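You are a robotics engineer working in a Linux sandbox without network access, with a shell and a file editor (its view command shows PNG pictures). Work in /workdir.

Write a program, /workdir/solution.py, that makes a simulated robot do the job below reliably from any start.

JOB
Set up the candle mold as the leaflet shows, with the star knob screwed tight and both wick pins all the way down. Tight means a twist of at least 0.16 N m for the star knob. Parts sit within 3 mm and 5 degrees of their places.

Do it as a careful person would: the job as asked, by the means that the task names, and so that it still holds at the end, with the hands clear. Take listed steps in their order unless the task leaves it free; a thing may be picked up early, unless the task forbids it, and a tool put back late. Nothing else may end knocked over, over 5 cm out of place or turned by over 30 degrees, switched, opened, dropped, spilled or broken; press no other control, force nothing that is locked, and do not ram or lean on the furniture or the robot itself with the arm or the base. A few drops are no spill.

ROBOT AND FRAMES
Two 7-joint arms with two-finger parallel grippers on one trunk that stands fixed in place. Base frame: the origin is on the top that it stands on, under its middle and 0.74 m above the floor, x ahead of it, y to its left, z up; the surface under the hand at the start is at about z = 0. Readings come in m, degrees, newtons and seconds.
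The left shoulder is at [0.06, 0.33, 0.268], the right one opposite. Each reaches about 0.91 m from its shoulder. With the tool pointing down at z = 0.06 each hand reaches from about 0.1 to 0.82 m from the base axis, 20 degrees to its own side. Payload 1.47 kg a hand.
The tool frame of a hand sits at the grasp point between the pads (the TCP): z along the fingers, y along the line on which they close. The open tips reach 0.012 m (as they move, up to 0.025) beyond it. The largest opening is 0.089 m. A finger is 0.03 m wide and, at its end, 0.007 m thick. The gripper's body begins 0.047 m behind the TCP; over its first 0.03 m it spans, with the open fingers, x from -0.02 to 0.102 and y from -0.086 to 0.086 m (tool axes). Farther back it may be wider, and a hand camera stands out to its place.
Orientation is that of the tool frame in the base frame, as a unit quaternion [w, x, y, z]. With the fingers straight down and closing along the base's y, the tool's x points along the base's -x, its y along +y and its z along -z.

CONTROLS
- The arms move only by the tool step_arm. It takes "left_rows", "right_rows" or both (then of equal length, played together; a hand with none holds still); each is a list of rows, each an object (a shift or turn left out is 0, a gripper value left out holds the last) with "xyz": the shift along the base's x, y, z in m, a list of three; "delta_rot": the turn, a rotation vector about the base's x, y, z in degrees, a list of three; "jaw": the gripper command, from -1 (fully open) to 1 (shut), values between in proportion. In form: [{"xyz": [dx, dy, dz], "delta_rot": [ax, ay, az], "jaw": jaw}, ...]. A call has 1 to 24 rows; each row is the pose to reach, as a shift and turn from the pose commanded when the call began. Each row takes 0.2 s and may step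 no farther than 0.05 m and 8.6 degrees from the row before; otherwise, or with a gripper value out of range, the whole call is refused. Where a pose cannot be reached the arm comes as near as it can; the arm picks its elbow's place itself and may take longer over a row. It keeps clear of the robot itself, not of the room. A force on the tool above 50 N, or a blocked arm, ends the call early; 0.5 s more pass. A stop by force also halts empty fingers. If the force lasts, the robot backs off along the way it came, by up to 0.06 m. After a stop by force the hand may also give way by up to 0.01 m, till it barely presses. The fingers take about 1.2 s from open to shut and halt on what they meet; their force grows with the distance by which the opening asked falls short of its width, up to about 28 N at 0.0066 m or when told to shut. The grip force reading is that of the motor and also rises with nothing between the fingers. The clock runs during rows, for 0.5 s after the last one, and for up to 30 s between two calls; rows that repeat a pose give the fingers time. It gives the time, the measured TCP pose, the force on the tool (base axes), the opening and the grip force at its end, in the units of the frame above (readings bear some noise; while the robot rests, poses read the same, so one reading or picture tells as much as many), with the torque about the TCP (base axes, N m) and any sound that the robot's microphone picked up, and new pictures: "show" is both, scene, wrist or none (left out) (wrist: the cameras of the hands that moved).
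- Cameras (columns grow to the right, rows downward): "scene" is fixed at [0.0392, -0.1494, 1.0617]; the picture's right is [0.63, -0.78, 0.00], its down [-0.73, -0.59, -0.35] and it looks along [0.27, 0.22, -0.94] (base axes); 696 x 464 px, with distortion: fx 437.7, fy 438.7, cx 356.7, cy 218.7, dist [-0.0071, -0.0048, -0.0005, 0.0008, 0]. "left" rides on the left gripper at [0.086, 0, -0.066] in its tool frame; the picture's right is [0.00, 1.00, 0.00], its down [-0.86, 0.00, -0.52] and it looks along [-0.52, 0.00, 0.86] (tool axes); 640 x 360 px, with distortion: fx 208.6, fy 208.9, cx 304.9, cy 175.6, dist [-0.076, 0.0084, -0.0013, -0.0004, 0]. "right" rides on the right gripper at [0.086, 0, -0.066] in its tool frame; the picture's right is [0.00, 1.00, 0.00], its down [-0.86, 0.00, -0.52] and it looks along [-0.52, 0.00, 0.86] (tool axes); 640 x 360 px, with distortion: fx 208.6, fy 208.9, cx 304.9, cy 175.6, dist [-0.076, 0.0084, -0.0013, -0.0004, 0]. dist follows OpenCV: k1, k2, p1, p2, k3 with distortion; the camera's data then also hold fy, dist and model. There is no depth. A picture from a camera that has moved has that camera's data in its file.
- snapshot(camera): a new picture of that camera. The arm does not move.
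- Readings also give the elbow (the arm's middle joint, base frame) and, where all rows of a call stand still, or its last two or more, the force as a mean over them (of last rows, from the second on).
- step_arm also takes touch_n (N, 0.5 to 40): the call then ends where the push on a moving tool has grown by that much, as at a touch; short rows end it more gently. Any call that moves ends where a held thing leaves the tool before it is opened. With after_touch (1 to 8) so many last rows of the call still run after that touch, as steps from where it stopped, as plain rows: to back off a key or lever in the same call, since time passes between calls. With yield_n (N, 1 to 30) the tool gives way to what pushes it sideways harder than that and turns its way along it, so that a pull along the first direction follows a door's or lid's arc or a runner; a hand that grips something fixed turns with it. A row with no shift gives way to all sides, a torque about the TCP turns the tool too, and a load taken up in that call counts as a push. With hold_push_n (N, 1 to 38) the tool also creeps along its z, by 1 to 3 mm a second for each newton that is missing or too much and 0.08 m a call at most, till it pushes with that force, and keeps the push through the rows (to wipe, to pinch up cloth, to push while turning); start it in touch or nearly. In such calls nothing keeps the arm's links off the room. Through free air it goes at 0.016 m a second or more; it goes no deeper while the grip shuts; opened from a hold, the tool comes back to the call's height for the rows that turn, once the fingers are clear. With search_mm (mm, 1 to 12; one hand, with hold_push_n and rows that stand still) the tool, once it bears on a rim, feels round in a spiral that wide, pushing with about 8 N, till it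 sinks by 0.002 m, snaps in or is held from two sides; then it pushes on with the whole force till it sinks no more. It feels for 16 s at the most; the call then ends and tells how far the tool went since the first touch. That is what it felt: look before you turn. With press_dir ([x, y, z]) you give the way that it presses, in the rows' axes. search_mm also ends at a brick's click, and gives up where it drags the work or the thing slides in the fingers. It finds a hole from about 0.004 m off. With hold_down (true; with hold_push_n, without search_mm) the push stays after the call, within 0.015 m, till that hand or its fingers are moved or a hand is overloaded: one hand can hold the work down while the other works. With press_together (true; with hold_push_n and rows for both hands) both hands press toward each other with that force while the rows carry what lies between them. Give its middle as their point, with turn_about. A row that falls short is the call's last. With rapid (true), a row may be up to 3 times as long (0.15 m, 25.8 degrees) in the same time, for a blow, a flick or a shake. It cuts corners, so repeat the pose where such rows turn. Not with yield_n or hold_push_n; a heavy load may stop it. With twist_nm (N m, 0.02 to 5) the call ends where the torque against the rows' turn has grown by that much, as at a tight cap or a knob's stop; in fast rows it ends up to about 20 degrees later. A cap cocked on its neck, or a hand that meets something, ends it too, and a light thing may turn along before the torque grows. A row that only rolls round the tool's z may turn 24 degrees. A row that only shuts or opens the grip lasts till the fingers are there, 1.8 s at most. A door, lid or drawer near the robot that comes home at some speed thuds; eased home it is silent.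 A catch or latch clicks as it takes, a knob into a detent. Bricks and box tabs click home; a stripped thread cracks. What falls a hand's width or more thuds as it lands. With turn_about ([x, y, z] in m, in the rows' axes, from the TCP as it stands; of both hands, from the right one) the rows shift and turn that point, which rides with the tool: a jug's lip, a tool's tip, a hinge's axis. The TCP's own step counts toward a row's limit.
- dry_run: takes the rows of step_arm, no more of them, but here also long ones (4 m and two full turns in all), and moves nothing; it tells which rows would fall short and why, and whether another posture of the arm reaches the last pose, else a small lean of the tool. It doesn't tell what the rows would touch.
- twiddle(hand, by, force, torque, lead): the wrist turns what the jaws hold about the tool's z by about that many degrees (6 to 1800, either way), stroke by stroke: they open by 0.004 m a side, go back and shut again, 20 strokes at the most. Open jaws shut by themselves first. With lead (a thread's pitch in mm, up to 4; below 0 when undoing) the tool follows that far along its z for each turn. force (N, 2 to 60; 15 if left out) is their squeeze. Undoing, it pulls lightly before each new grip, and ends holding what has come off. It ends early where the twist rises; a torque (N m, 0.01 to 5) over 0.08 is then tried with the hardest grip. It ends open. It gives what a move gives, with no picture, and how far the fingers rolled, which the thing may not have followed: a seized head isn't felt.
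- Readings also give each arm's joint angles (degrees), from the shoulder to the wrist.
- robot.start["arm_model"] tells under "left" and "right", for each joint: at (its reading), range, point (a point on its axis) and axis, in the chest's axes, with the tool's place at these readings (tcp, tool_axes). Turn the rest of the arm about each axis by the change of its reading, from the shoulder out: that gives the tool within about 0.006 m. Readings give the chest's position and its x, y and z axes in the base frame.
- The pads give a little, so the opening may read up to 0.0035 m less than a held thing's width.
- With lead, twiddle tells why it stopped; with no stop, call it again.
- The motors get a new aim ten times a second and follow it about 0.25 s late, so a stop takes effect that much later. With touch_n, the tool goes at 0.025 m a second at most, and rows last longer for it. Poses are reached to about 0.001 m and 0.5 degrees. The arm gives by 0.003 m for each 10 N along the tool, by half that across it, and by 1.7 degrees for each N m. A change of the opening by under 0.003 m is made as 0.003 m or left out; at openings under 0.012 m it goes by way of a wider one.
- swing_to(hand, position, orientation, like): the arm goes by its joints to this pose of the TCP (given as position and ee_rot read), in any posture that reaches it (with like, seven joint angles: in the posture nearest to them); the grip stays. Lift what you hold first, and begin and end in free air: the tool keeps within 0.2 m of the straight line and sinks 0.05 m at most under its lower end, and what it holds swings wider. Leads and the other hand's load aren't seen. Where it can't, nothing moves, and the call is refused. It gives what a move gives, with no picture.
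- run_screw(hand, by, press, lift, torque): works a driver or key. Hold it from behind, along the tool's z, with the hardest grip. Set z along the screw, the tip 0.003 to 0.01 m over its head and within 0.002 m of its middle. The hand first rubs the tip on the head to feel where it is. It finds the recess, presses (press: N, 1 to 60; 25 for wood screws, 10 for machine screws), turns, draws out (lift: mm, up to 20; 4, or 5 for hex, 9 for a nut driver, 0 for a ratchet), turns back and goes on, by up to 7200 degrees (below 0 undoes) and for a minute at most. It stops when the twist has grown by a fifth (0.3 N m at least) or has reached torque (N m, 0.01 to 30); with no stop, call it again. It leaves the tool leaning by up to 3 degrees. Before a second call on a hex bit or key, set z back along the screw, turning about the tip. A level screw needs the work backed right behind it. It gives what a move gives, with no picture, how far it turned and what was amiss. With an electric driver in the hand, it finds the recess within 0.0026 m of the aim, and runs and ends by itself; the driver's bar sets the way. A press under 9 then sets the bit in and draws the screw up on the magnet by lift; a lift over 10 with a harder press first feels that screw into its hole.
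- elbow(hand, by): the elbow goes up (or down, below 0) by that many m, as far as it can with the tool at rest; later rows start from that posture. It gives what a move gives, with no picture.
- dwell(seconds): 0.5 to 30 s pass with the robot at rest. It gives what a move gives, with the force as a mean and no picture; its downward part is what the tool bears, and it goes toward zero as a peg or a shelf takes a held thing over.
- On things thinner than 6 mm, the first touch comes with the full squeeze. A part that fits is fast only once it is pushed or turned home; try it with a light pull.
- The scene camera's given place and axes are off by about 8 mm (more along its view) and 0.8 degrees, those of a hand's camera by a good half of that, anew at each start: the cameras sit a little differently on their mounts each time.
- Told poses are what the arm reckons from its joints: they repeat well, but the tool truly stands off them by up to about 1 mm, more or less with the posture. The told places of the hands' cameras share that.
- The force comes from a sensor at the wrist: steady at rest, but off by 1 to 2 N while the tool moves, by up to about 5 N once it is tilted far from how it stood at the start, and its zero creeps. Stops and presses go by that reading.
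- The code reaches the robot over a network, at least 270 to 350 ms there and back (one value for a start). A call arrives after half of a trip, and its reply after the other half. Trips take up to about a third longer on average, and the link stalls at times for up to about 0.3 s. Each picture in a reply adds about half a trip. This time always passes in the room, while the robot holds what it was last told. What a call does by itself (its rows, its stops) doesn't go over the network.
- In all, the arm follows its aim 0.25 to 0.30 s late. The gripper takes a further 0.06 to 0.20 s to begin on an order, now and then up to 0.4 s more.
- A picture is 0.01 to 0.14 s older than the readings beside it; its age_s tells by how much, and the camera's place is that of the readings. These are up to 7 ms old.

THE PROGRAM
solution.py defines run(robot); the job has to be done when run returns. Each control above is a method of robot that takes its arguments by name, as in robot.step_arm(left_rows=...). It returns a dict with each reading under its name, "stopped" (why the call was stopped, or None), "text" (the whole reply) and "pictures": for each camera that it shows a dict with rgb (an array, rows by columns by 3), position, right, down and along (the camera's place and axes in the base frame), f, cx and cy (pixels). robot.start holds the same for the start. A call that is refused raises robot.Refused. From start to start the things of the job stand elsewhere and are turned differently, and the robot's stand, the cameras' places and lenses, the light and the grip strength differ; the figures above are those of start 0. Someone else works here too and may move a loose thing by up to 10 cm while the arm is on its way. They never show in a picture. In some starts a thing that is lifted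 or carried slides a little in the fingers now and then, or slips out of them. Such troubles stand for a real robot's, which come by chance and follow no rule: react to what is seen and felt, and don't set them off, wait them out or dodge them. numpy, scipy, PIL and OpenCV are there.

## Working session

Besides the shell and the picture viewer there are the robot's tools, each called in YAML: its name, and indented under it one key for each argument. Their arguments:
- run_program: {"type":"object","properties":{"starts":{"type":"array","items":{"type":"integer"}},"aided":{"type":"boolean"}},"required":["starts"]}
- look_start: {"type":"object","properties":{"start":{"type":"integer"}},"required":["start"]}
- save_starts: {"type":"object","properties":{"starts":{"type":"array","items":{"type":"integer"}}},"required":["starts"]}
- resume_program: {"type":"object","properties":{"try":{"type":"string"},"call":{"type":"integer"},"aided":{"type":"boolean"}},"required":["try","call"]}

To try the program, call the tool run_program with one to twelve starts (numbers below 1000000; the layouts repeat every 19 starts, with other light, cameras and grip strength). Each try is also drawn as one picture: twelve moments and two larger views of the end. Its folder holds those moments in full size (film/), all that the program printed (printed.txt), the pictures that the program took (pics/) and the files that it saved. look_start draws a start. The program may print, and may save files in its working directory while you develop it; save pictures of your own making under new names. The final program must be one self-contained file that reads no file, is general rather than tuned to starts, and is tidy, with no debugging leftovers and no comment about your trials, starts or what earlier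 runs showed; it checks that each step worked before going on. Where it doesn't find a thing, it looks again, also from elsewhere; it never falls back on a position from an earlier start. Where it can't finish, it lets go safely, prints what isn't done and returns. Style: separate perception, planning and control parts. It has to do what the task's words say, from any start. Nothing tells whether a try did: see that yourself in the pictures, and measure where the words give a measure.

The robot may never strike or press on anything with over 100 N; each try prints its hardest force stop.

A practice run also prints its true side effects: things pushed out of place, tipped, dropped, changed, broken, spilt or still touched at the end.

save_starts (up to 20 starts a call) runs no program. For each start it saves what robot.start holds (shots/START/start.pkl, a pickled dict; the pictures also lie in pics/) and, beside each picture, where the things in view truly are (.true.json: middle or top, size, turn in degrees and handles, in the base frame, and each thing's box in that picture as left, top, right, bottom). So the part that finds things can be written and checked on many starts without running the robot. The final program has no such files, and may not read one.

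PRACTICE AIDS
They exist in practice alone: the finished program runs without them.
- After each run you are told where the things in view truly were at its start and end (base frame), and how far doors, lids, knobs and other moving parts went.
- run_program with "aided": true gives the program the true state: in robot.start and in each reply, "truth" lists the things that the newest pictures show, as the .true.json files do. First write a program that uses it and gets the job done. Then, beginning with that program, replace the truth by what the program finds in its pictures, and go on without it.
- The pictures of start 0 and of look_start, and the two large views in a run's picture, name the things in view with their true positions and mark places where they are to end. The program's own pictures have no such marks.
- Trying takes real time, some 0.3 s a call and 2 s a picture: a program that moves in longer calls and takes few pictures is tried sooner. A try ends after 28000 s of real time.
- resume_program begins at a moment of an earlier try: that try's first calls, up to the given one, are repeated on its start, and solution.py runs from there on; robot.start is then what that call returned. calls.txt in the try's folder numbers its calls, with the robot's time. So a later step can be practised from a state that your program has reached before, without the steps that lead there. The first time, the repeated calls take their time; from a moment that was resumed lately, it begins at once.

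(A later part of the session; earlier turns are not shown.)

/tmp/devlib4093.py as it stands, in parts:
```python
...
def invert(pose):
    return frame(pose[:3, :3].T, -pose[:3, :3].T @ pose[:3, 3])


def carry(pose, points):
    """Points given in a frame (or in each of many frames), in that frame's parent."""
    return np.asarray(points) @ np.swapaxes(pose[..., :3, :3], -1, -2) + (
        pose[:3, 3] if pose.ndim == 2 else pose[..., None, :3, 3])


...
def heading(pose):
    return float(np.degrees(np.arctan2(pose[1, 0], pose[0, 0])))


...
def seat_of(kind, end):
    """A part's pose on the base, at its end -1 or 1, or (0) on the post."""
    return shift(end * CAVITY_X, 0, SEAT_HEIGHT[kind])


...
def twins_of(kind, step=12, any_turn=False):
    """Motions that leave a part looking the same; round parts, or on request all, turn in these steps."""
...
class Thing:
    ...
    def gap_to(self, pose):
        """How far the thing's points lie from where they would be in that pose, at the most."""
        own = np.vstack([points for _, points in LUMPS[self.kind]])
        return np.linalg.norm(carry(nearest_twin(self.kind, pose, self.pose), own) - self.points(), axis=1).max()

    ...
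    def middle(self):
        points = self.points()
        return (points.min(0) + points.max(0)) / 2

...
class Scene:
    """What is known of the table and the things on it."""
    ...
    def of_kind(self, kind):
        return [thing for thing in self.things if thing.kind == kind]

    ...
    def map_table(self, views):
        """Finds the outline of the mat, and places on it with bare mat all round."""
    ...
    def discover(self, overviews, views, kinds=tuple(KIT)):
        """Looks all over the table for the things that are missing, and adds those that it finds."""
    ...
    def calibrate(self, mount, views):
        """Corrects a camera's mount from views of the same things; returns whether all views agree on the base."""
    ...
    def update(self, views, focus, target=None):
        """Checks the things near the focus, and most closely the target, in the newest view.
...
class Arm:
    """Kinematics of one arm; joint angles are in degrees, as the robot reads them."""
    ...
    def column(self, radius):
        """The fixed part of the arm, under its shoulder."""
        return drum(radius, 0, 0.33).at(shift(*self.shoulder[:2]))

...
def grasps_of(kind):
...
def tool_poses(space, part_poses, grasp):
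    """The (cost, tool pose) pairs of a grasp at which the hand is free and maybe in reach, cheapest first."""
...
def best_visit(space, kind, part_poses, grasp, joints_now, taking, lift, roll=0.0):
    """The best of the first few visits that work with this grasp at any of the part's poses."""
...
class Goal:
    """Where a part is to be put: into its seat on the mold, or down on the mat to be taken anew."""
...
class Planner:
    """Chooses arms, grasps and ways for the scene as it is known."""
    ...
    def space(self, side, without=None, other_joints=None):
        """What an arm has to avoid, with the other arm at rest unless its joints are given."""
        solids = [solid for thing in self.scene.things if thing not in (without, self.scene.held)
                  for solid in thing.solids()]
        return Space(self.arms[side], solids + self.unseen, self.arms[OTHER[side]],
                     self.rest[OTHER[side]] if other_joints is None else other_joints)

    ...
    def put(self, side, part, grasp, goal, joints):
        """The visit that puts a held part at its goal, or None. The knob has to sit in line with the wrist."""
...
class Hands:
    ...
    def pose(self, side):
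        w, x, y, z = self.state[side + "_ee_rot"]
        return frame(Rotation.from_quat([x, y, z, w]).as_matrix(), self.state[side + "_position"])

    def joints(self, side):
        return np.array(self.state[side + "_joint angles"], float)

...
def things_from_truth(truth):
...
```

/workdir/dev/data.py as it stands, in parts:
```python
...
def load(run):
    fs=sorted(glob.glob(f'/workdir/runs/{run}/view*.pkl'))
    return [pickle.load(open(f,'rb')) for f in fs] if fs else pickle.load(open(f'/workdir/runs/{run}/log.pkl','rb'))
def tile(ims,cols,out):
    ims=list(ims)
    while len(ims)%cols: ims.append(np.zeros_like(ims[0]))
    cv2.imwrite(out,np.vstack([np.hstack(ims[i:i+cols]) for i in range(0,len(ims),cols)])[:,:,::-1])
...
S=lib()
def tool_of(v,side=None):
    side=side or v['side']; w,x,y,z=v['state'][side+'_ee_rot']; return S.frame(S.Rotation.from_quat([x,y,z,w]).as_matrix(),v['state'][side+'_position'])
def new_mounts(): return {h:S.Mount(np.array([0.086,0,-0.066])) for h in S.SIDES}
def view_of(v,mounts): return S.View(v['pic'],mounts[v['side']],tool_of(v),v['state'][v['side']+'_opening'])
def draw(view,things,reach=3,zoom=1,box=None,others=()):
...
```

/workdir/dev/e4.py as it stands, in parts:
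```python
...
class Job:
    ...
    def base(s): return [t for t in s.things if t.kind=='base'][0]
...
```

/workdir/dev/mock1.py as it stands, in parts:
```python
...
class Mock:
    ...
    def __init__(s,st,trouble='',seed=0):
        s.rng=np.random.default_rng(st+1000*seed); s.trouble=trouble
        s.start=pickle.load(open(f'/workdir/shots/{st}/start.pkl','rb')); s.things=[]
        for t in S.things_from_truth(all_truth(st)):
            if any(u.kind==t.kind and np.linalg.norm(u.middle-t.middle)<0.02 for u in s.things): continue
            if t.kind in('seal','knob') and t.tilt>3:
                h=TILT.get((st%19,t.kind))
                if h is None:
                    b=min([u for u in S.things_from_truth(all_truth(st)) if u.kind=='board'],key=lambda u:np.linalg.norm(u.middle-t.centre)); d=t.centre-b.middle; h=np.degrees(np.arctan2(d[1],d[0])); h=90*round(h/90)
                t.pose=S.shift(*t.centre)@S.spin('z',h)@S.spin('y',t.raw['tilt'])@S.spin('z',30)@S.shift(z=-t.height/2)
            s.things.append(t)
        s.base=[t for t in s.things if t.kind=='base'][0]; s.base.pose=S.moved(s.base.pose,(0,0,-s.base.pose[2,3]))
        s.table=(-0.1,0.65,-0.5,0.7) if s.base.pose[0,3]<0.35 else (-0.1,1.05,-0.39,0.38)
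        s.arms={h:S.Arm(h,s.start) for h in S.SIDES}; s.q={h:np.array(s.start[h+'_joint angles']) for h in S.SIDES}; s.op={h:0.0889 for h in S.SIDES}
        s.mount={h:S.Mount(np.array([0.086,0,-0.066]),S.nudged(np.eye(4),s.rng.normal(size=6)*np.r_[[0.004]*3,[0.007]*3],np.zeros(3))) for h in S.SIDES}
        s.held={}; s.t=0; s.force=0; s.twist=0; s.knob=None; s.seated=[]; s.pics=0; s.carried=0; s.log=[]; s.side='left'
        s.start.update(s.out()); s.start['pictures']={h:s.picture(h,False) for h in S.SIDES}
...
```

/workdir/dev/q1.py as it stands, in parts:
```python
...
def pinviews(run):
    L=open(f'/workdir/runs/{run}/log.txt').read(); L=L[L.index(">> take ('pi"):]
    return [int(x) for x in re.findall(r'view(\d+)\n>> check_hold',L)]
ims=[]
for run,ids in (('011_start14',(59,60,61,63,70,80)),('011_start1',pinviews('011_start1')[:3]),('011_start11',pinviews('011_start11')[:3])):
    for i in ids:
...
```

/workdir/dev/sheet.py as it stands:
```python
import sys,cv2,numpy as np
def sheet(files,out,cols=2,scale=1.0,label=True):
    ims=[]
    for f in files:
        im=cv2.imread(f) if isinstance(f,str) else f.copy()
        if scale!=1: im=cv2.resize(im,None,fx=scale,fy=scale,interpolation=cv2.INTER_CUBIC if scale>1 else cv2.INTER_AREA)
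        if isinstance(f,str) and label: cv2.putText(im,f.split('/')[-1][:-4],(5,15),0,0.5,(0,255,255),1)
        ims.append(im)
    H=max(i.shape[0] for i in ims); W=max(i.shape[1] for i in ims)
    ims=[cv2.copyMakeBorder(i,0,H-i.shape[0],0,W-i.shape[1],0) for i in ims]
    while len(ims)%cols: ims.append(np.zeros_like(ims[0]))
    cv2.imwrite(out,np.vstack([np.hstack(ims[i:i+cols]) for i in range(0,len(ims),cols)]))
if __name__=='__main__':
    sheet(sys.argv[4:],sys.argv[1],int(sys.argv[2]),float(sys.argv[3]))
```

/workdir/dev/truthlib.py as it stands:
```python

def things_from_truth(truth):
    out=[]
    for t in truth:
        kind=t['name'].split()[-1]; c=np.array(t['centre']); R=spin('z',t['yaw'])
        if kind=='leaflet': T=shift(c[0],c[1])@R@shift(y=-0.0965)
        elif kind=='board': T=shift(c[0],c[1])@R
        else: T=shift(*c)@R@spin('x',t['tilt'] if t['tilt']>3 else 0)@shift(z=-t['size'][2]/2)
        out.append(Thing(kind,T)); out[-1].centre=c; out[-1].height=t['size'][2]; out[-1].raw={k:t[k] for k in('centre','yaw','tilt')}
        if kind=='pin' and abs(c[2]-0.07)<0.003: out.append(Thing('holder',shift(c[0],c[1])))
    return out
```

View /tmp/a.png

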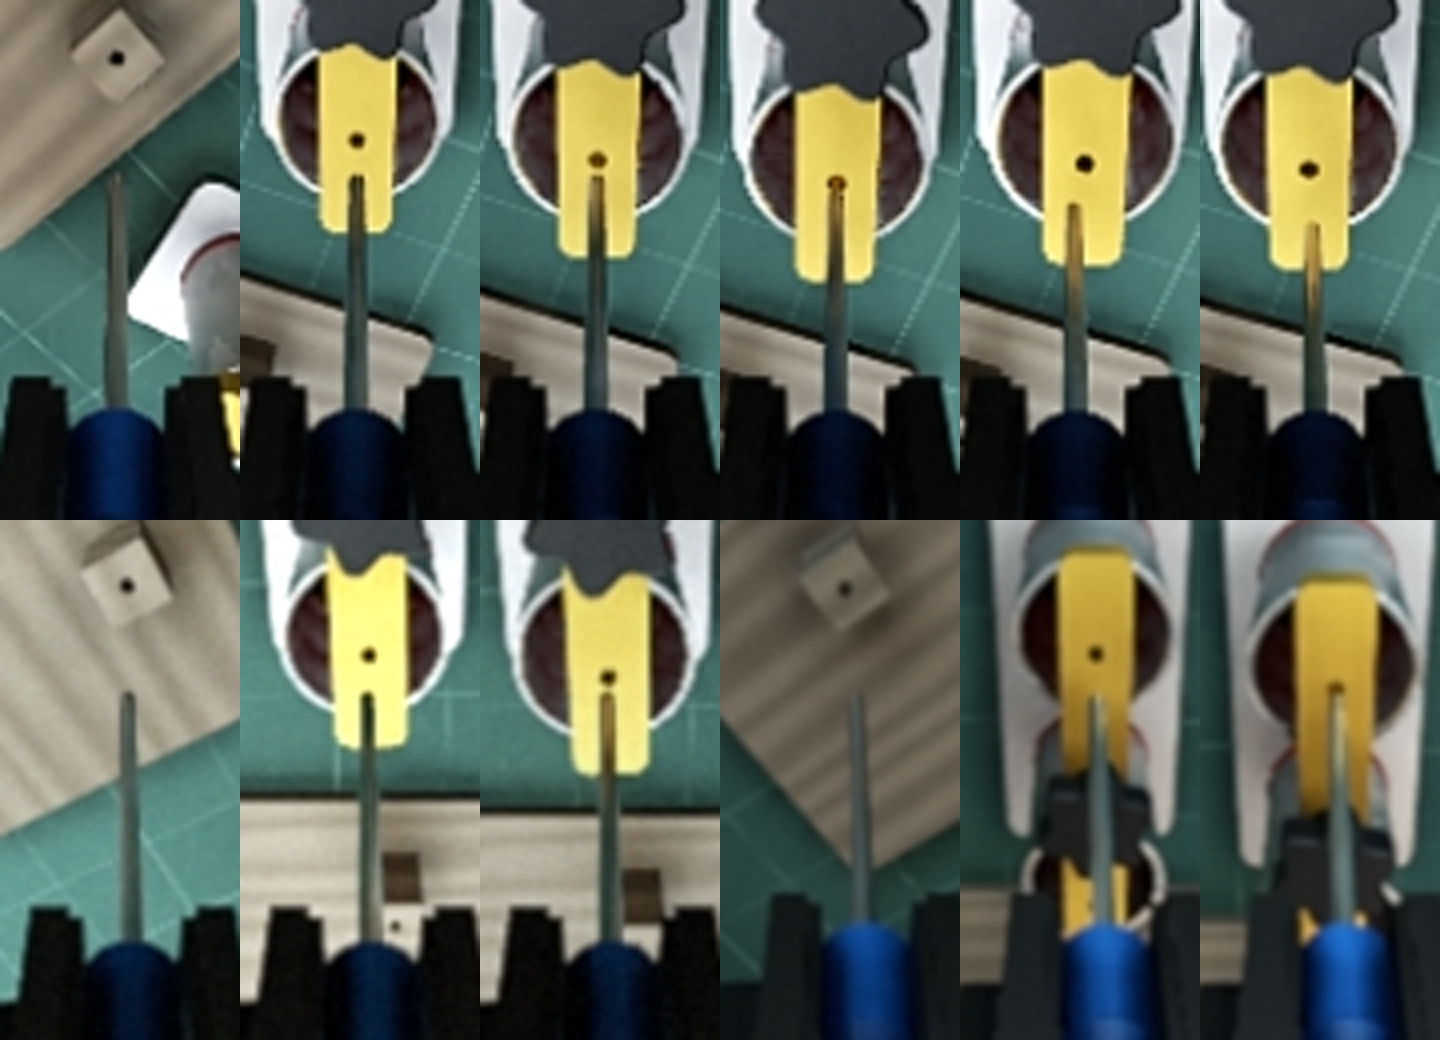

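```bash
cd /workdir/dev && export OMP_NUM_THREADS=1 && cat > replay.py <<'EOF'
"""Replays the survey of a real run from its pickled views: gives scene, mounts."""
from data import *
import re
def replay(run):
    V=load(run); L=open(f'/workdir/runs/{run}/log.txt').read(); n=len(re.findall(r'view\d+',L[:L.index('<< survey')]))
    start=pickle.load(open('/workdir/shots/%d/start.pkl'%(int(run.split('start')[1])%38 if int(run.split('start')[1])>38 else int(run.split('start')[1])),'rb'))
    arms={h:S.Arm(h,start) for h in S.SIDES}; sc=S.Scene([a.column(0.065) for a in arms.values()]); M=new_mounts()
    for h in S.SIDES: M[h].place=next(S.carry(S.invert(tool_of(v)),v['pic']['position']) for v in V if v['side']==h)
    W=[view_of(v,M) for v in V]; ov=W[:4]; sc.map_table(ov); sc.discover(ov,ov,("leaflet","base","board","seal","yoke"))
    for h in S.SIDES: sc.calibrate(M[h],[w for w in W[:n] if w.mount is M[h]])
    sc.things,sc.calibrated=[],True; sc.discover(ov,W[:n])
    return V,W,sc,M,n,arms
EOF
cat > q2.py <<'EOF'
from replay import *
ims=[]
for run,ids in (('011_start2',(11,12)),('011_start11',(11,12))):
    V,W,sc,M,n,arms=replay(run); t=min(sc.of_kind('seal'),key=lambda t:t.middle[0])
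    for i in ids:
        sc.shares.clear(); old={u:u.pose for u in sc.things}; r=sc.update(W[ids[0]-1:i],t.middle,t)
        print(run,i,round(r*1000,1),[(u.kind,round(s,2),round(u.gap_to(old[u])*1000,1),round(u.tilt,1)) for u,s in sc.shares.items()])
        ims.append(draw(W[i-1],sc.things))
tile(ims,2,'/tmp/a.png')
EOF
python3 q2.py; grep -B3 "!! look_at" ../runs/011_start1/log.txt ../runs/011_start11/log.txt | cut -c1-150
```

```text
011_start2 11 1.1 [('seal', np.float64(0.77), np.float64(0.3), 0.0), ('base', np.float64(0.65), np.float64(1.1), 0.0), ('board', np.float64(0.94), np.float64(0.8), 0.0), ('tube', np.float64(0.56), np.float64(0.2), 0.1), ('yoke', np.float64(0.88), np.float64(0.4), 0.0), ('pin', np.float64(0.67), np.float64(0.4), 0.1)]
011_start2 12 inf [('seal', np.float64(0.88), np.float64(0.8), 0.4), ('base', np.float64(0.69), np.float64(0.3), 0.0), ('tube', np.float64(0.17), np.float64(0.0), 0.1), ('yoke', np.float64(0.77), np.float64(0.7), 0.0)]
011_start11 11 2.0 [('seal', np.float64(0.74), np.float64(1.6), 0.0), ('base', np.float64(0.67), np.float64(1.1), 0.0), ('board', np.float64(0.94), np.float64(0.7), 0.0), ('tube', np.float64(0.55), np.float64(1.5), 0.0), ('yoke', np.float64(0.8), np.float64(1.1), 0.0), ('pin', np.float64(0.72), np.float64(2.0), 0.2)]
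011_start11 12 inf [('seal', np.float64(0.87), np.float64(1.3), 1.0), ('base', np.float64(0.68), np.float64(0.6), 0.0), ('tube', np.float64(0.17), np.float64(0.0), 0.0), ('yoke', np.float64(0.71), np.float64(0.6), 0.0)]
../runs/011_start1/log.txt-   c74 t167 step_ r 2x xyz=[-0.5, 0.5, -48.6] delta_rot=[0.28, -0.02, -0.09] jaw=-0.5  -> [211.5, 103.3, 126.7] F[0.5, -0.3
../runs/011_start1/log.txt->> look_at 
../runs/011_start1/log.txt-   c75 view24
../runs/011_start1/log.txt:!! look_at Moved things at the tube are not as they were
--
../runs/011_start11/log.txt-   c32 t92 step_ l 3x xyz=[-0.8, -0.5, -100.3] delta_rot=[0.02, 0.15, -0.11] jaw=-0.53  -> [315.8, -96.3, 75.2] F[-0.3, -0
../runs/011_start11/log.txt->> look_at 
../runs/011_start11/log.txt-   c33 view12
../runs/011_start11/log.txt:!! look_at Moved things at the seal are not as they were
--
../runs/011_start11/log.txt-   c110 t233 step_ r 2x xyz=[0.3, -1.3, -48.3] delta_rot=[0.14, -0.25, -0.15] jaw=-0.5  -> [737.0, -37.9, 127.4] F[0.3, -0
../runs/011_start11/log.txt->> look_at 
../runs/011_start11/log.txt-   c111 view33
../runs/011_start11/log.txt:!! look_at Moved things at the tube are not as they were
```

View /tmp/a.png

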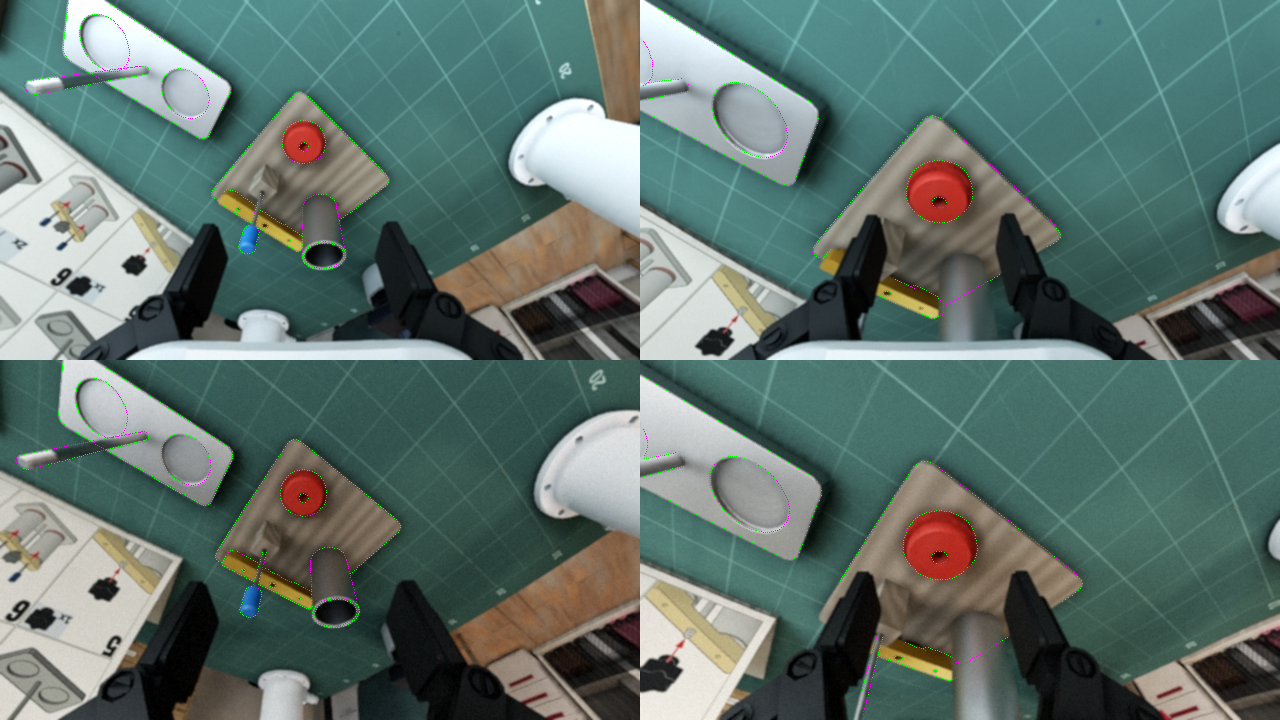

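```bash
cd /workdir/dev && export OMP_NUM_THREADS=1 && cat > q3.py <<'EOF'
from replay import *
ims=[]
for run,ids in (('011_start1',(23,24)),('011_start11',(32,33))):
    V,W,sc,M,n,arms=replay(run); p=tool_of(V[ids[1]-1])[:3,3]; t=min(sc.of_kind('tube'),key=lambda t:np.linalg.norm(t.middle-p))
    sc.things=[u for u in sc.things if u.kind!='seal']
    for i in ids:
        print([ (x['centre'],x['tilt']) for x in V[i-1]['truth'] if 'tube' in x['name']])
        sc.shares.clear(); old={u:u.pose for u in sc.things}; r=sc.update(W[ids[0]-1:i],t.middle,t)
        print(run,i,round(r*1000,1),[(u.kind,round(float(s),2),round(float(u.gap_to(old[u]))*1000,1),round(u.tilt,1)) for u,s in sc.shares.items()],t.middle)
        ims.append(draw(W[i-1],sc.things))
tile(ims,2,'/tmp/a.png')
EOF
python3 q3.py; grep -v "^>> \(look_at\|check_hold\|lower\)" ../runs/011_start11/log.txt | sed 's/np.float64//g; s/stopped in row/row/; s/(.* hand).*//; s/delta_rot=/R/; s/step_ //' | sed -n '/^>> take (.kn/,/^>> deliver/p' | cut -c1-150 | head -40
```

```text
[([0.77, 0.035, 0.052], 0), ([0.211, 0.101, 0.052], 0)]
011_start1 23 2.3 [('tube', 0.74, 2.3, 0.1), ('board', 0.84, 2.1, 0.0), ('pin', 0.67, 2.3, 0.5), ('knob', 0.91, 1.5, 0.0)] [0.211  0.102  0.0509]
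[([0.77, 0.035, 0.052], 0), ([0.272, 0.077, 0.052], 0)]
011_start1 24 65.1 [('tube', 0.64, 65.1, 0.1), ('board', 0.75, 0.6, 0.0), ('knob', 0.88, 0.7, 0.0)] [0.2715 0.0782 0.0512]
[([0.528, -0.048, 0.063], 0), ([0.743, -0.033, 0.052], 0)]
011_start11 32 3.5 [('tube', 0.77, 3.5, 0.1), ('board', 0.9, 2.7, 0.0), ('pin', 0.38, 1.3, 0.8), ('knob', 0.95, 2.5, 0.0)] [ 0.7429 -0.0309  0.0502]
[([0.528, -0.048, 0.063], 0), ([0.745, -0.094, 0.052], 0)]
011_start11 33 inf [('tube', 0.19, 0.0, 0.1), ('board', 0.93, 2.4, 0.0), ('pin', 0.61, 2.6, 0.8), ('knob', 0.94, 1.5, 0.0)] [ 0.7429 -0.0309  0.0502]
>> take ('kn:l10*', (1.8))
   c155 t303 swing r   -> [461.7, -417.3, 425.7] F[-0.1, 0.2, -0.2] Tz0.0 op38.4 
   c156 t305 swing r   -> [199.9, -600.1, 399.7] F[0.0, 0.2, 0.0] Tz-0.01 op38.4 
   c157 t308 swing l   -> [620.9, 98.4, 314.2] F[-0.1, -0.2, -0.3] Tz0.02 op66.9 
   c158 t310 swing l   -> [714.3, 62.7, 174.0] F[0.1, -0.3, -0.4] Tz0.03 op66.9 
   c159 view47
<< look_at ('knob', ([1.1, 0.8, -0.5], 0.0, 0, -0.6), (0.77))
   c160 t313 l 3x xyz=[36.3, -15.9, -90.9] R[-0.08, -0.1, -0.1] jaw=-0.12  -> [750.4, 45.6, 85.1] F[0.1, 0.0, 0.0] Tz0.0 op49.8 
   c161 view48
<< look_at ('knob', ([1.0, 0.1, -0.6], 0.0, 0, -1.0), (0.86))
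   c162 t317 l 6x xyz=[8.6, -1.0, -41.0] R[-0.04, 0.13, -0.81] {'touch_n': 5} -> [759.2, 45.5, 43.3] F[-0.3, -0.1, 0.0] Tz0.01 op49.8 
   c163 t319 l 1x jaw=1.0  -> [759.3, 45.5, 43.4] F[-0.2, 0.1, 0.1] Tz0.01 op31.9 
   c164 t321 l 5x xyz=[-37.4, 14.2, 137.2] R[0.44, 0.06, 0.86]  -> [720.2, 59.6, 178.2] F[0.3, -0.4, -0.9] Tz0.01 op31.9 
   c165 view49
<< check_hold (([0.1, 0.3, -5.1], 1.0, 1, -0.3), [(0.14), (0.38), (0.34), (0.3)])
>> deliver 
>> take ('kn:r0', (0.8))
   c175 t341 swing l   -> [408.2, 549.2, 426.0] F[0.0, -0.3, -0.1] Tz0.0 op50.2 
   c176 t343 swing l   -> [199.7, 599.2, 399.6] F[0.0, 0.0, 0.2] Tz0.0 op50.2 
   c177 t346 swing r   -> [559.7, -161.6, 175.7] F[-0.1, 0.0, 0.1] Tz-0.01 op38.4 
   c178 view52
<< look_at ('knob', ([-1.3, 0.5, -2.6], 0.2, 0, 0.3), (0.72))
   c179 t350 r 3x xyz=[0.6, 1.3, -102.3] R[0.13, 0.13, 0.16] jaw=-0.12  -> [561.3, -158.9, 72.7] F[-0.1, 0.1, 0.2] Tz0.0 op50.5 
   c180 view53
<< look_at ('knob', ([-1.5, 0.3, -2.4], 0.2, 0, 0.4), (0.46))
   c181 t355 r 6x xyz=[-2.8, -0.7, -39.1] R[-0.27, 0.02, 0.65] {'touch_n': 5} -> [558.4, -159.6, 34.0] F[-0.1, 0.0, 0.3] Tz0.0 op50.5 
   c182 t356 r 1x jaw=1.0  -> [558.4, -159.6, 34.3] F[-0.1, 0.0, 0.7] Tz0.0 op31.9 
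   c183 t359 r 5x xyz=[0.1, -0.0, 146.4] R[0.28, -0.16, -0.82]  -> [558.1, -159.6, 179.7] F[-0.1, 0.0, 0.1] Tz-0.01 op31.9 
   c184 view54
<< check_hold (([-2.1, 1.1, -2.0], 0.3, 1, 0.4), [(0.19), (0.2), (0.18), (0.13)])
>> deliver 
```

View /tmp/a.png

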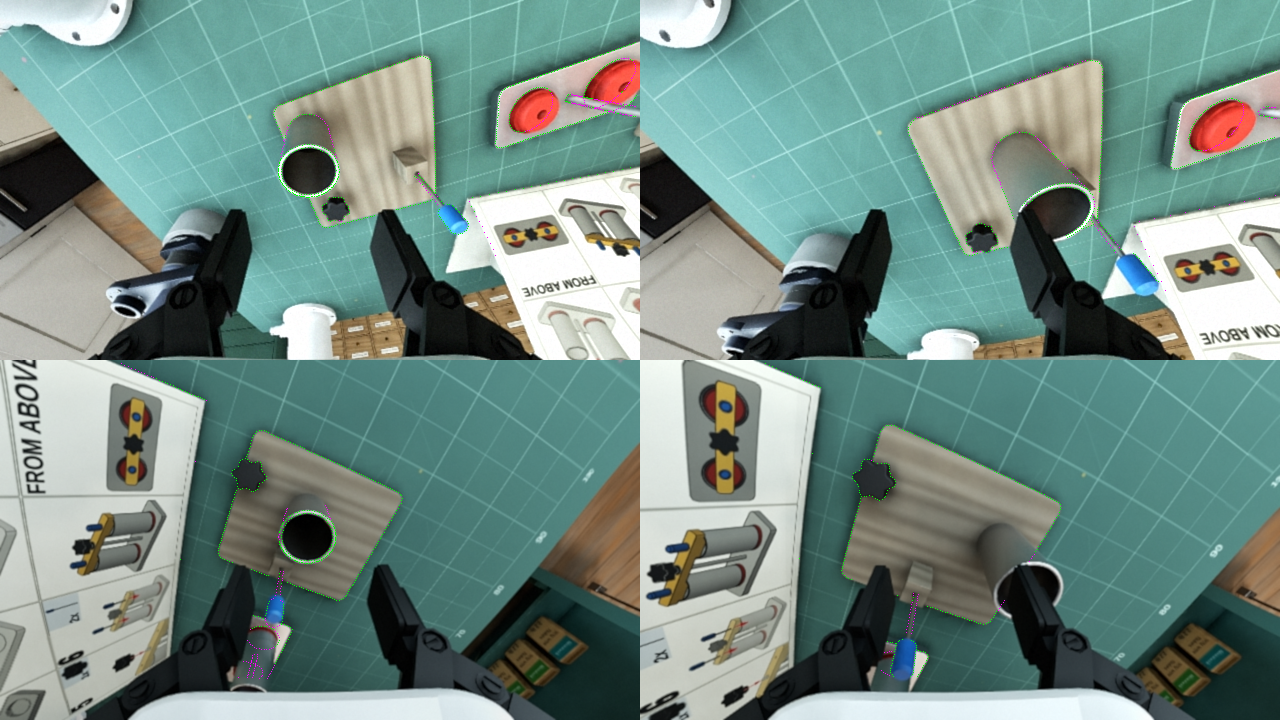

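```bash
cd /workdir/dev && export OMP_NUM_THREADS=1 && cat > q4.py <<'EOF'
from replay import *
ims=[]
for run,kind,ids in (('011_start11','knob',(49,50,54,56)),('011_start2','seal',(19,21)),('011_start7','seal',(13,15))):
    V,W,sc,M,n,arms=replay(run)
    for i in ids:
        T=tool_of(V[i-1]); t=min([u for u in S.things_from_truth(V[i-1]['truth']) if u.kind==kind],key=lambda t:np.linalg.norm(t.middle-T[:3,3]))
        ims.append(draw(W[i-1],[t],zoom=3,box=(t.middle,60,55)))
        print(run,i,S.carry(S.invert(T),t.pose[:3,3])*1000,[ (m.pose[:3,3]*1000).round(1) for m in M.values()])
tile(ims,4,'/tmp/a.png')
EOF
python3 q4.py
```

```text
011_start11 49 [-1.166   0.4365 31.9428] [array([1.6, 0.5, 8.2]), array([-3.6,  1.2, -2.2])]
011_start11 50 [-2.563   0.3408 35.4002] [array([1.6, 0.5, 8.2]), array([-3.6,  1.2, -2.2])]
011_start11 54 [ 2.425  -0.0356 34.1954] [array([1.6, 0.5, 8.2]), array([-3.6,  1.2, -2.2])]
011_start11 56 [ 1.7102 -0.0581 34.2959] [array([1.6, 0.5, 8.2]), array([-3.6,  1.2, -2.2])]
011_start2 19 [-3.656   0.0414 27.9879] [array([ 3.1, -3.7, -5.9]), array([ 0.4, -3.1,  2.3])]
011_start2 21 [-3.5155 -0.7013 66.3614] [array([ 3.1, -3.7, -5.9]), array([ 0.4, -3.1,  2.3])]
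011_start7 13 [-4.7355 -0.757  25.7717] [array([ 3.7,  0.8, -7. ]), array([ 1.1,  2.3, -0.7])]
011_start7 15 [-3.9598  0.4325 25.9031] [array([ 3.7,  0.8, -7. ]), array([ 1.1,  2.3, -0.7])]
```

View /tmp/a.png

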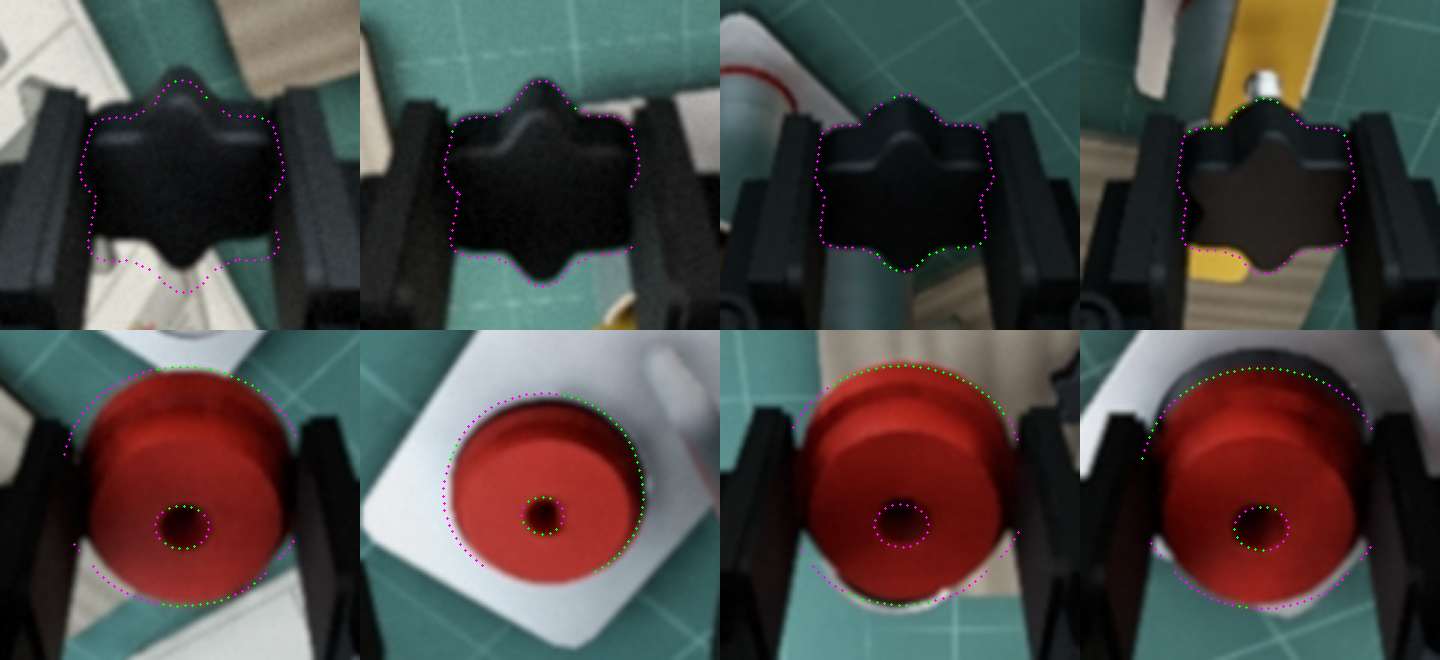

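```bash
cd /workdir/runs && grep -v "^>> \(look_at\|check_hold\|lower\)" 011_start14/log.txt | sed 's/np.float64//g; s/stopped in row/row/; s/delta_rot=/R/; s/step_ //' | sed -n '/^>> take (.tu:r0/,/^>> take (.yo/p' | cut -c1-185 | grep -v "view[0-9]*$" | head -60; python3 - <<'EOF'
import pickle,glob
v=pickle.load(open('/workdir/runs/011_start1/view050.pkl','rb'))
seen=set()
for f in glob.glob('/workdir/runs/011*/view*.pkl'):
    s=pickle.load(open(f,'rb'))['state']; seen|=set(s)
    if s.get('stopped'): print(s['stopped'])
print([k for k in seen if 'left' not in k and 'right' not in k])
EOF
```

```text
>> take ('tu:r0', (0.7))
   c83 t199 swing r   -> [255.6, 331.0, 174.6] F[0.1, 0.2, 0.2] Tz-0.02 op0.0 
<< look_at ('tube', ([0.8, 0.4, 0.6], 0.1, 0, 22.5), (0.76))
   c85 t202 r 2x xyz=[-0.1, -0.6, -47.7] R[-0.17, 0.11, 0.19] jaw=-0.5  -> [255.0, 330.4, 127.3] F[0.5, 0.4, 0.0] Tz-0.02 op51.1 
<< look_at ('tube', ([0.7, 0.3, 0.8], 0.3, 0, 21.4), (0.74))
   c87 t205 r 7x xyz=[0.7, -0.3, -39.4] R[0.32, -0.0, -0.4] {'touch_n': 5} -> [256.4, 329.7, 88.0] F[0.5, 0.1, 0.3] Tz-0.02 op66.5 
   c88 t208 r 1x jaw=1.0  -> [256.4, 329.5, 87.7] F[0.4, 0.3, 0.4] Tz-0.02 op48.3 
   c89 t210 r 5x xyz=[-12.0, -37.8, 135.9] R[0.03, 0.01, 0.29]  -> [243.6, 291.5, 223.9] F[0.4, 0.1, -0.7] Tz-0.02 op48.3 
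<< check_hold (([1.0, -0.6, 0.5], 0.7, 0, -26.6), [(0.64), (0.57), (0.51), (0.45)])
>> deliver 
   c91 t212 swing r   -> [238.1, 158.0, 222.3] F[0.3, -0.1, -0.4] Tz-0.02 op48.3 
<< check_hold (([0.4, -0.7, 0.7], 0.4, 1, -26.3), [(0.54), (0.54), (0.47), (0.42)])
<< look_at ('base', ([0.4, 0.5, 0.1], 0.0, 0, -0.1), (0.91))
   c93 t214 r 3x xyz=[0.8, 0.1, -106.1] R[0.3, -0.29, 0.16]  -> [238.6, 159.2, 117.2] F[-0.1, 0.1, -0.7] Tz-0.03 op48.3 
>> insert 
<< check_hold (([0.9, -0.1, -0.4], 0.4, 0, -26.2), [(0.53), (0.53), (0.47), (0.42)])
<< look_at ('base', ([0.2, 0.8, 0.3], 0.0, 0, -0.0), (0.77))
   c95 t216 r 1x xyz=[0.3, -1.3, -6.8] R[0.33, 0.3, 0.15]  -> [239.5, 157.9, 110.1] F[0.0, 0.3, -0.7] Tz-0.01 op48.3 
   c96 t217 r 1x xyz=[-1.0, -0.0, 0.0]  -> [238.4, 157.6, 109.8] F[0.2, 0.2, -0.6] Tz-0.02 op48.3 
   c97 t220 r 13x xyz=[0.0, 0.0, -12.4] {'touch_n': 3} -> [238.6, 157.7, 98.7] F[0.6, 0.1, 0.6] Tz-0.01 op48.3 row 13 (right hand): the force on the tool changed by as much as was asked
   c98 t222 r 3x  {'hold_push_n': 5} -> [238.7, 157.9, 98.6] F[0.2, -1.1, 4.3] Tz-0.01 op48.3 
<< lower -0.8
   c99 t224 r 1x jaw=-0.5  -> [238.7, 157.9, 98.6] F[0.7, 0.1, 0.3] Tz-0.01 op66.8 
   c100 t225 r 2x xyz=[-0.1, -0.0, 40.0]  -> [238.0, 157.6, 136.2] F[0.2, 0.0, -0.3] Tz-0.02 op66.8 
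report tube 0.76 [-0.3, 0.4, 0.2] 0.4
   c102 t227 r 1x xyz=[0.3, 1.5, 38.8] R[-0.56, 0.21, -0.31]  -> [238.9, 159.1, 175.6] F[0.0, -0.1, -0.1] Tz-0.02 op66.8 
>> take ('tu:l-50', (6.1))
   c103 t233 swing r   -> [468.8, -286.4, 426.2] F[0.3, 0.2, -0.1] Tz-0.02 op66.8 
   c104 t235 swing r   -> [199.5, -600.0, 400.2] F[0.0, 0.2, -0.2] Tz-0.01 op66.8 
   c105 t238 swing l   -> [343.6, 299.8, 397.7] F[0.2, -0.6, 0.1] Tz0.01 op67.5 
   c106 t241 swing l   -> [360.3, -194.3, 176.0] F[0.0, -0.3, 0.2] Tz0.05 op67.5 
<< look_at ('tube', ([0.0, 2.3, -0.9], 87.3, 90, 6.3), (0.54))
   c108 t244 l 3x xyz=[-0.8, -0.5, -110.4] R[0.05, 0.1, 0.09] jaw=-0.5  -> [359.2, -194.9, 65.1] F[0.3, -0.3, 0.3] Tz0.04 op67.5 
<< look_at ('tube', ([-0.1, 1.8, -1.0], 89.2, 90, 16.9), (0.51))
   c110 t248 l 7x xyz=[26.2, -1.2, -29.3] R[-0.02, 0.68, -0.03] {'touch_n': 5} -> [385.0, -196.5, 35.8] F[0.2, -0.3, 0.6] Tz0.04 op67.5 
   c111 t250 l 1x jaw=1.0  -> [384.6, -196.6, 35.9] F[0.1, -0.4, 0.3] Tz0.04 op48.3 
   c112 t253 l 5x xyz=[0.8, 0.5, 146.9] R[-0.1, -0.83, -0.06]  -> [385.5, -195.7, 181.5] F[-0.1, -0.7, -0.5] Tz0.09 op48.3 
<< check_hold (([-0.1, 1.6, -1.9], 90.1, 89, -6.8), [(0.35), (0.36), (0.32), (0.3)])
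>> deliver 
   c114 t256 swing l   -> [385.2, -195.9, 420.8] F[0.2, -0.6, -0.8] Tz0.07 op48.3 
   c115 t259 swing l   -> [273.8, 65.4, 220.3] F[0.5, -0.4, -0.4] Tz-0.01 op48.3 
<< check_hold (([0.8, 0.7, 0.9], 3.1, 175, -10.9), [(0.25), (0.23), (0.3), (0.29)])
<< look_at ('base', ([-1.8, 1.9, -0.1], 0.1, 0, -0.1), (0.61))
   c117 t261 l 3x xyz=[-2.1, 1.3, -103.9] R[-1.9, -2.33, -0.19]  -> [271.9, 66.2, 117.7] F[0.4, -0.6, -0.8] Tz-0.03 op48.3 
>> insert 
<< check_hold (([0.4, 0.3, 1.7], 0.3, 178, -11.3), [(0.36), (0.31), (0.34), (0.29)])
<< look_at ('base', ([-1.8, 1.7, 0.3], 0.0, 0, -0.1), (0.67))
   c119 t263 l 1x xyz=[-0.1, 0.3, -7.9] R[0.2, -0.22, 0.26]  -> [272.2, 67.4, 109.2] F[0.2, -0.3, -0.5] Tz-0.01 op48.3 
   c120 t264 l 1x xyz=[-0.5, -1.0, 0.0]  -> [271.3, 65.1, 110.0] F[0.2, -0.5, -0.3] Tz-0.03 op48.3 
   c121 t265 l 1x xyz=[0.3, 1.4, -0.0]  -> [272.5, 67.7, 109.7] F[0.5, -0.4, -0.5] Tz-0.01 op48.3 
   c122 t267 l 13x xyz=[0.0, 0.0, -12.9] {'touch_n': 3} -> [272.5, 67.1, 108.8] F[0.8, -0.7, 0.0] Tz0.01 op48.3 row 4 (left hand): the force on the tool changed by as much as was asked;
   c123 t268 l 3x  {'hold_push_n': 5} -> [272.3, 66.5, 107.4] F[2.2, -0.3, 1.8] Tz0.02 op48.3 
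   c124 t269 l 11x xyz=[0.0, 0.0, -10.6] {'touch_n': 3} -> [272.8, 66.5, 106.7] F[1.1, -0.9, 1.3] Tz-0.02 op48.3 row 3 (left hand): the force on the tool changed by as much as was asked
   c125 t271 l 3x  {'hold_push_n': 5} -> [272.6, 66.6, 105.7] F[1.3, -1.5, 2.3] Tz-0.03 op48.3 
   c126 t273 l 8x xyz=[0.0, 0.0, -8.0] {'touch_n': 3} -> [272.2, 66.5, 100.0] F[0.9, -0.9, 0.6] Tz0.0 op48.3 row 7 (left hand): the force on the tool changed by as much as was asked; th
   c127 t274 l 3x  {'hold_push_n': 5} -> [272.4, 66.6, 99.9] F[-0.1, -0.9, 6.1] Tz0.0 op48.3 
<< lower 1.1
   c128 t276 l 1x jaw=-0.5  -> [272.3, 66.5, 100.0] F[0.3, -0.4, 0.5] Tz-0.01 op66.8 
   c129 t278 l 3x xyz=[23.3, -17.7, 27.3]  -> [295.8, 49.8, 125.3] F[0.5, -0.4, 0.4] Tz0.0 op66.8 
report tube 0.52 [0.4, 0.2, 0.1] 0.4
stopped in row 5 (right hand): the held thing left the tool; the commanded pose is now the measured one
stopped in row 5 (right hand): the held thing left the tool; the commanded pose is now the measured one
['stopped', 'time_s', 'chest position', 'chest axes', 'heard']
```

```bash
cd /workdir/dev && export OMP_NUM_THREADS=1 && cat > q5.py <<'EOF'
from replay import *
import time
V,W,sc,M,n,arms=replay('011_start7')
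print([(t.kind,(t.pose[:3,3]*1000).round().tolist(),round(t.tilt),round(S.heading(t.pose))) for t in sc.things])
q={h:np.array(V[15]['state'][h+'_joint angles']) for h in S.SIDES}
P=S.Planner(arms,sc,q.get); part=max(sc.of_kind('seal'),key=lambda t:t.middle[1]); base=sc.of_kind('base')[0]
goal=S.Goal(base.pose@S.seat_of('seal',1),True)
for side in S.SIDES:
  for g in S.grasps_of('seal'):
    t0=time.time(); sp=P.space(side,part); tp=S.tool_poses(sp,part.pose@S.twins_of('seal'),g)
    take=S.best_visit(sp,'seal',part.pose@S.twins_of('seal'),g,q[side],True,0.02); put=take and P.put(side,part,g,goal,take.joints)
    print(side,g.pitch,round(g.cost,1),len(tp),tp and round(tp[0][0],1),take and (round(take.cost,1),take.joints.round()),put and (round(put.cost,1),put.joints.round()),round(time.time()-t0,1))
EOF
python3 q5.py
```

```text
[('leaflet', [426.0, 139.0, 0.0], 0, -83), ('base', [251.0, 120.0, 1.0], 0, 117), ('board', [260.0, 325.0, -0.0], 0, 90), ('board', [261.0, -124.0, -0.0], 0, 90), ('tube', [253.0, -173.0, 9.0], 0, 2), ('tube', [265.0, 370.0, 9.0], 0, -4), ('seal', [205.0, 283.0, 9.0], 0, -2), ('seal', [178.0, -167.0, 9.0], 1, 179), ('yoke', [332.0, 326.0, 9.0], 0, 90), ('pin', [274.0, 281.0, 11.0], 0, 0), ('holder', [274.0, 281.0, 0.0], 0, 0), ('pin', [270.0, -78.0, 11.0], 1, 0), ('holder', [270.0, -78.0, 0.0], 0, 0), ('knob', [225.0, -92.0, 9.0], 0, 16)]
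left 0 0.0 4 1.8 (np.float64(7.3), array([ -57.,  -52.,   41.,  158., -146.,  -70.,   -8.])) (np.float64(2.3), array([ 47., -46.,  -2., 163.,  -2.,  63., -16.])) 0.2
left 10 0.3 1 2.5 (np.float64(8.3), array([ -72.,  -45.,   51.,  154., -145.,  -74.,  -15.])) (np.float64(3.1), array([ 13., -53.,  22., 165.,  29.,  68., -96.])) 0.2
left -10 0.6 1 1.9 (np.float64(7.4), array([107., -68., -54., 154., 140., -81., -73.])) (np.float64(4.7), array([-19., -79.,  45., 164.,  54.,  91.,  86.])) 0.2
left 20 0.7 0 [] None None 0.0
left -20 1.0 0 [] None None 0.0
left 30 1.3 0 [] None None 0.0
left -30 1.6 0 [] None None 0.0
left 40 2.0 2 2.3 (np.float64(4.6), array([ 32., -32.,  23., 156., -11.,  87., 147.])) (np.float64(6.3), array([107., -19.,  -5., 164., 128., -57., -43.])) 0.4
left -40 2.3 0 [] None None 0.0
right 0 0.0 0 [] None None 0.0
right 10 0.3 1 3.0 None None 0.0
right -10 0.6 1 2.0 None None 0.0
right 20 0.7 0 [] None None 0.0
right -20 1.0 0 [] None None 0.0
right 30 1.3 0 [] None None 0.0
right -30 1.6 0 [] None None 0.0
right 40 2.0 2 2.3 (np.float64(4.8), array([-21.,  25.,  89., 140., -87.,  10.,  60.])) None 0.5
right -40 2.3 0 [] None None 0.0
```

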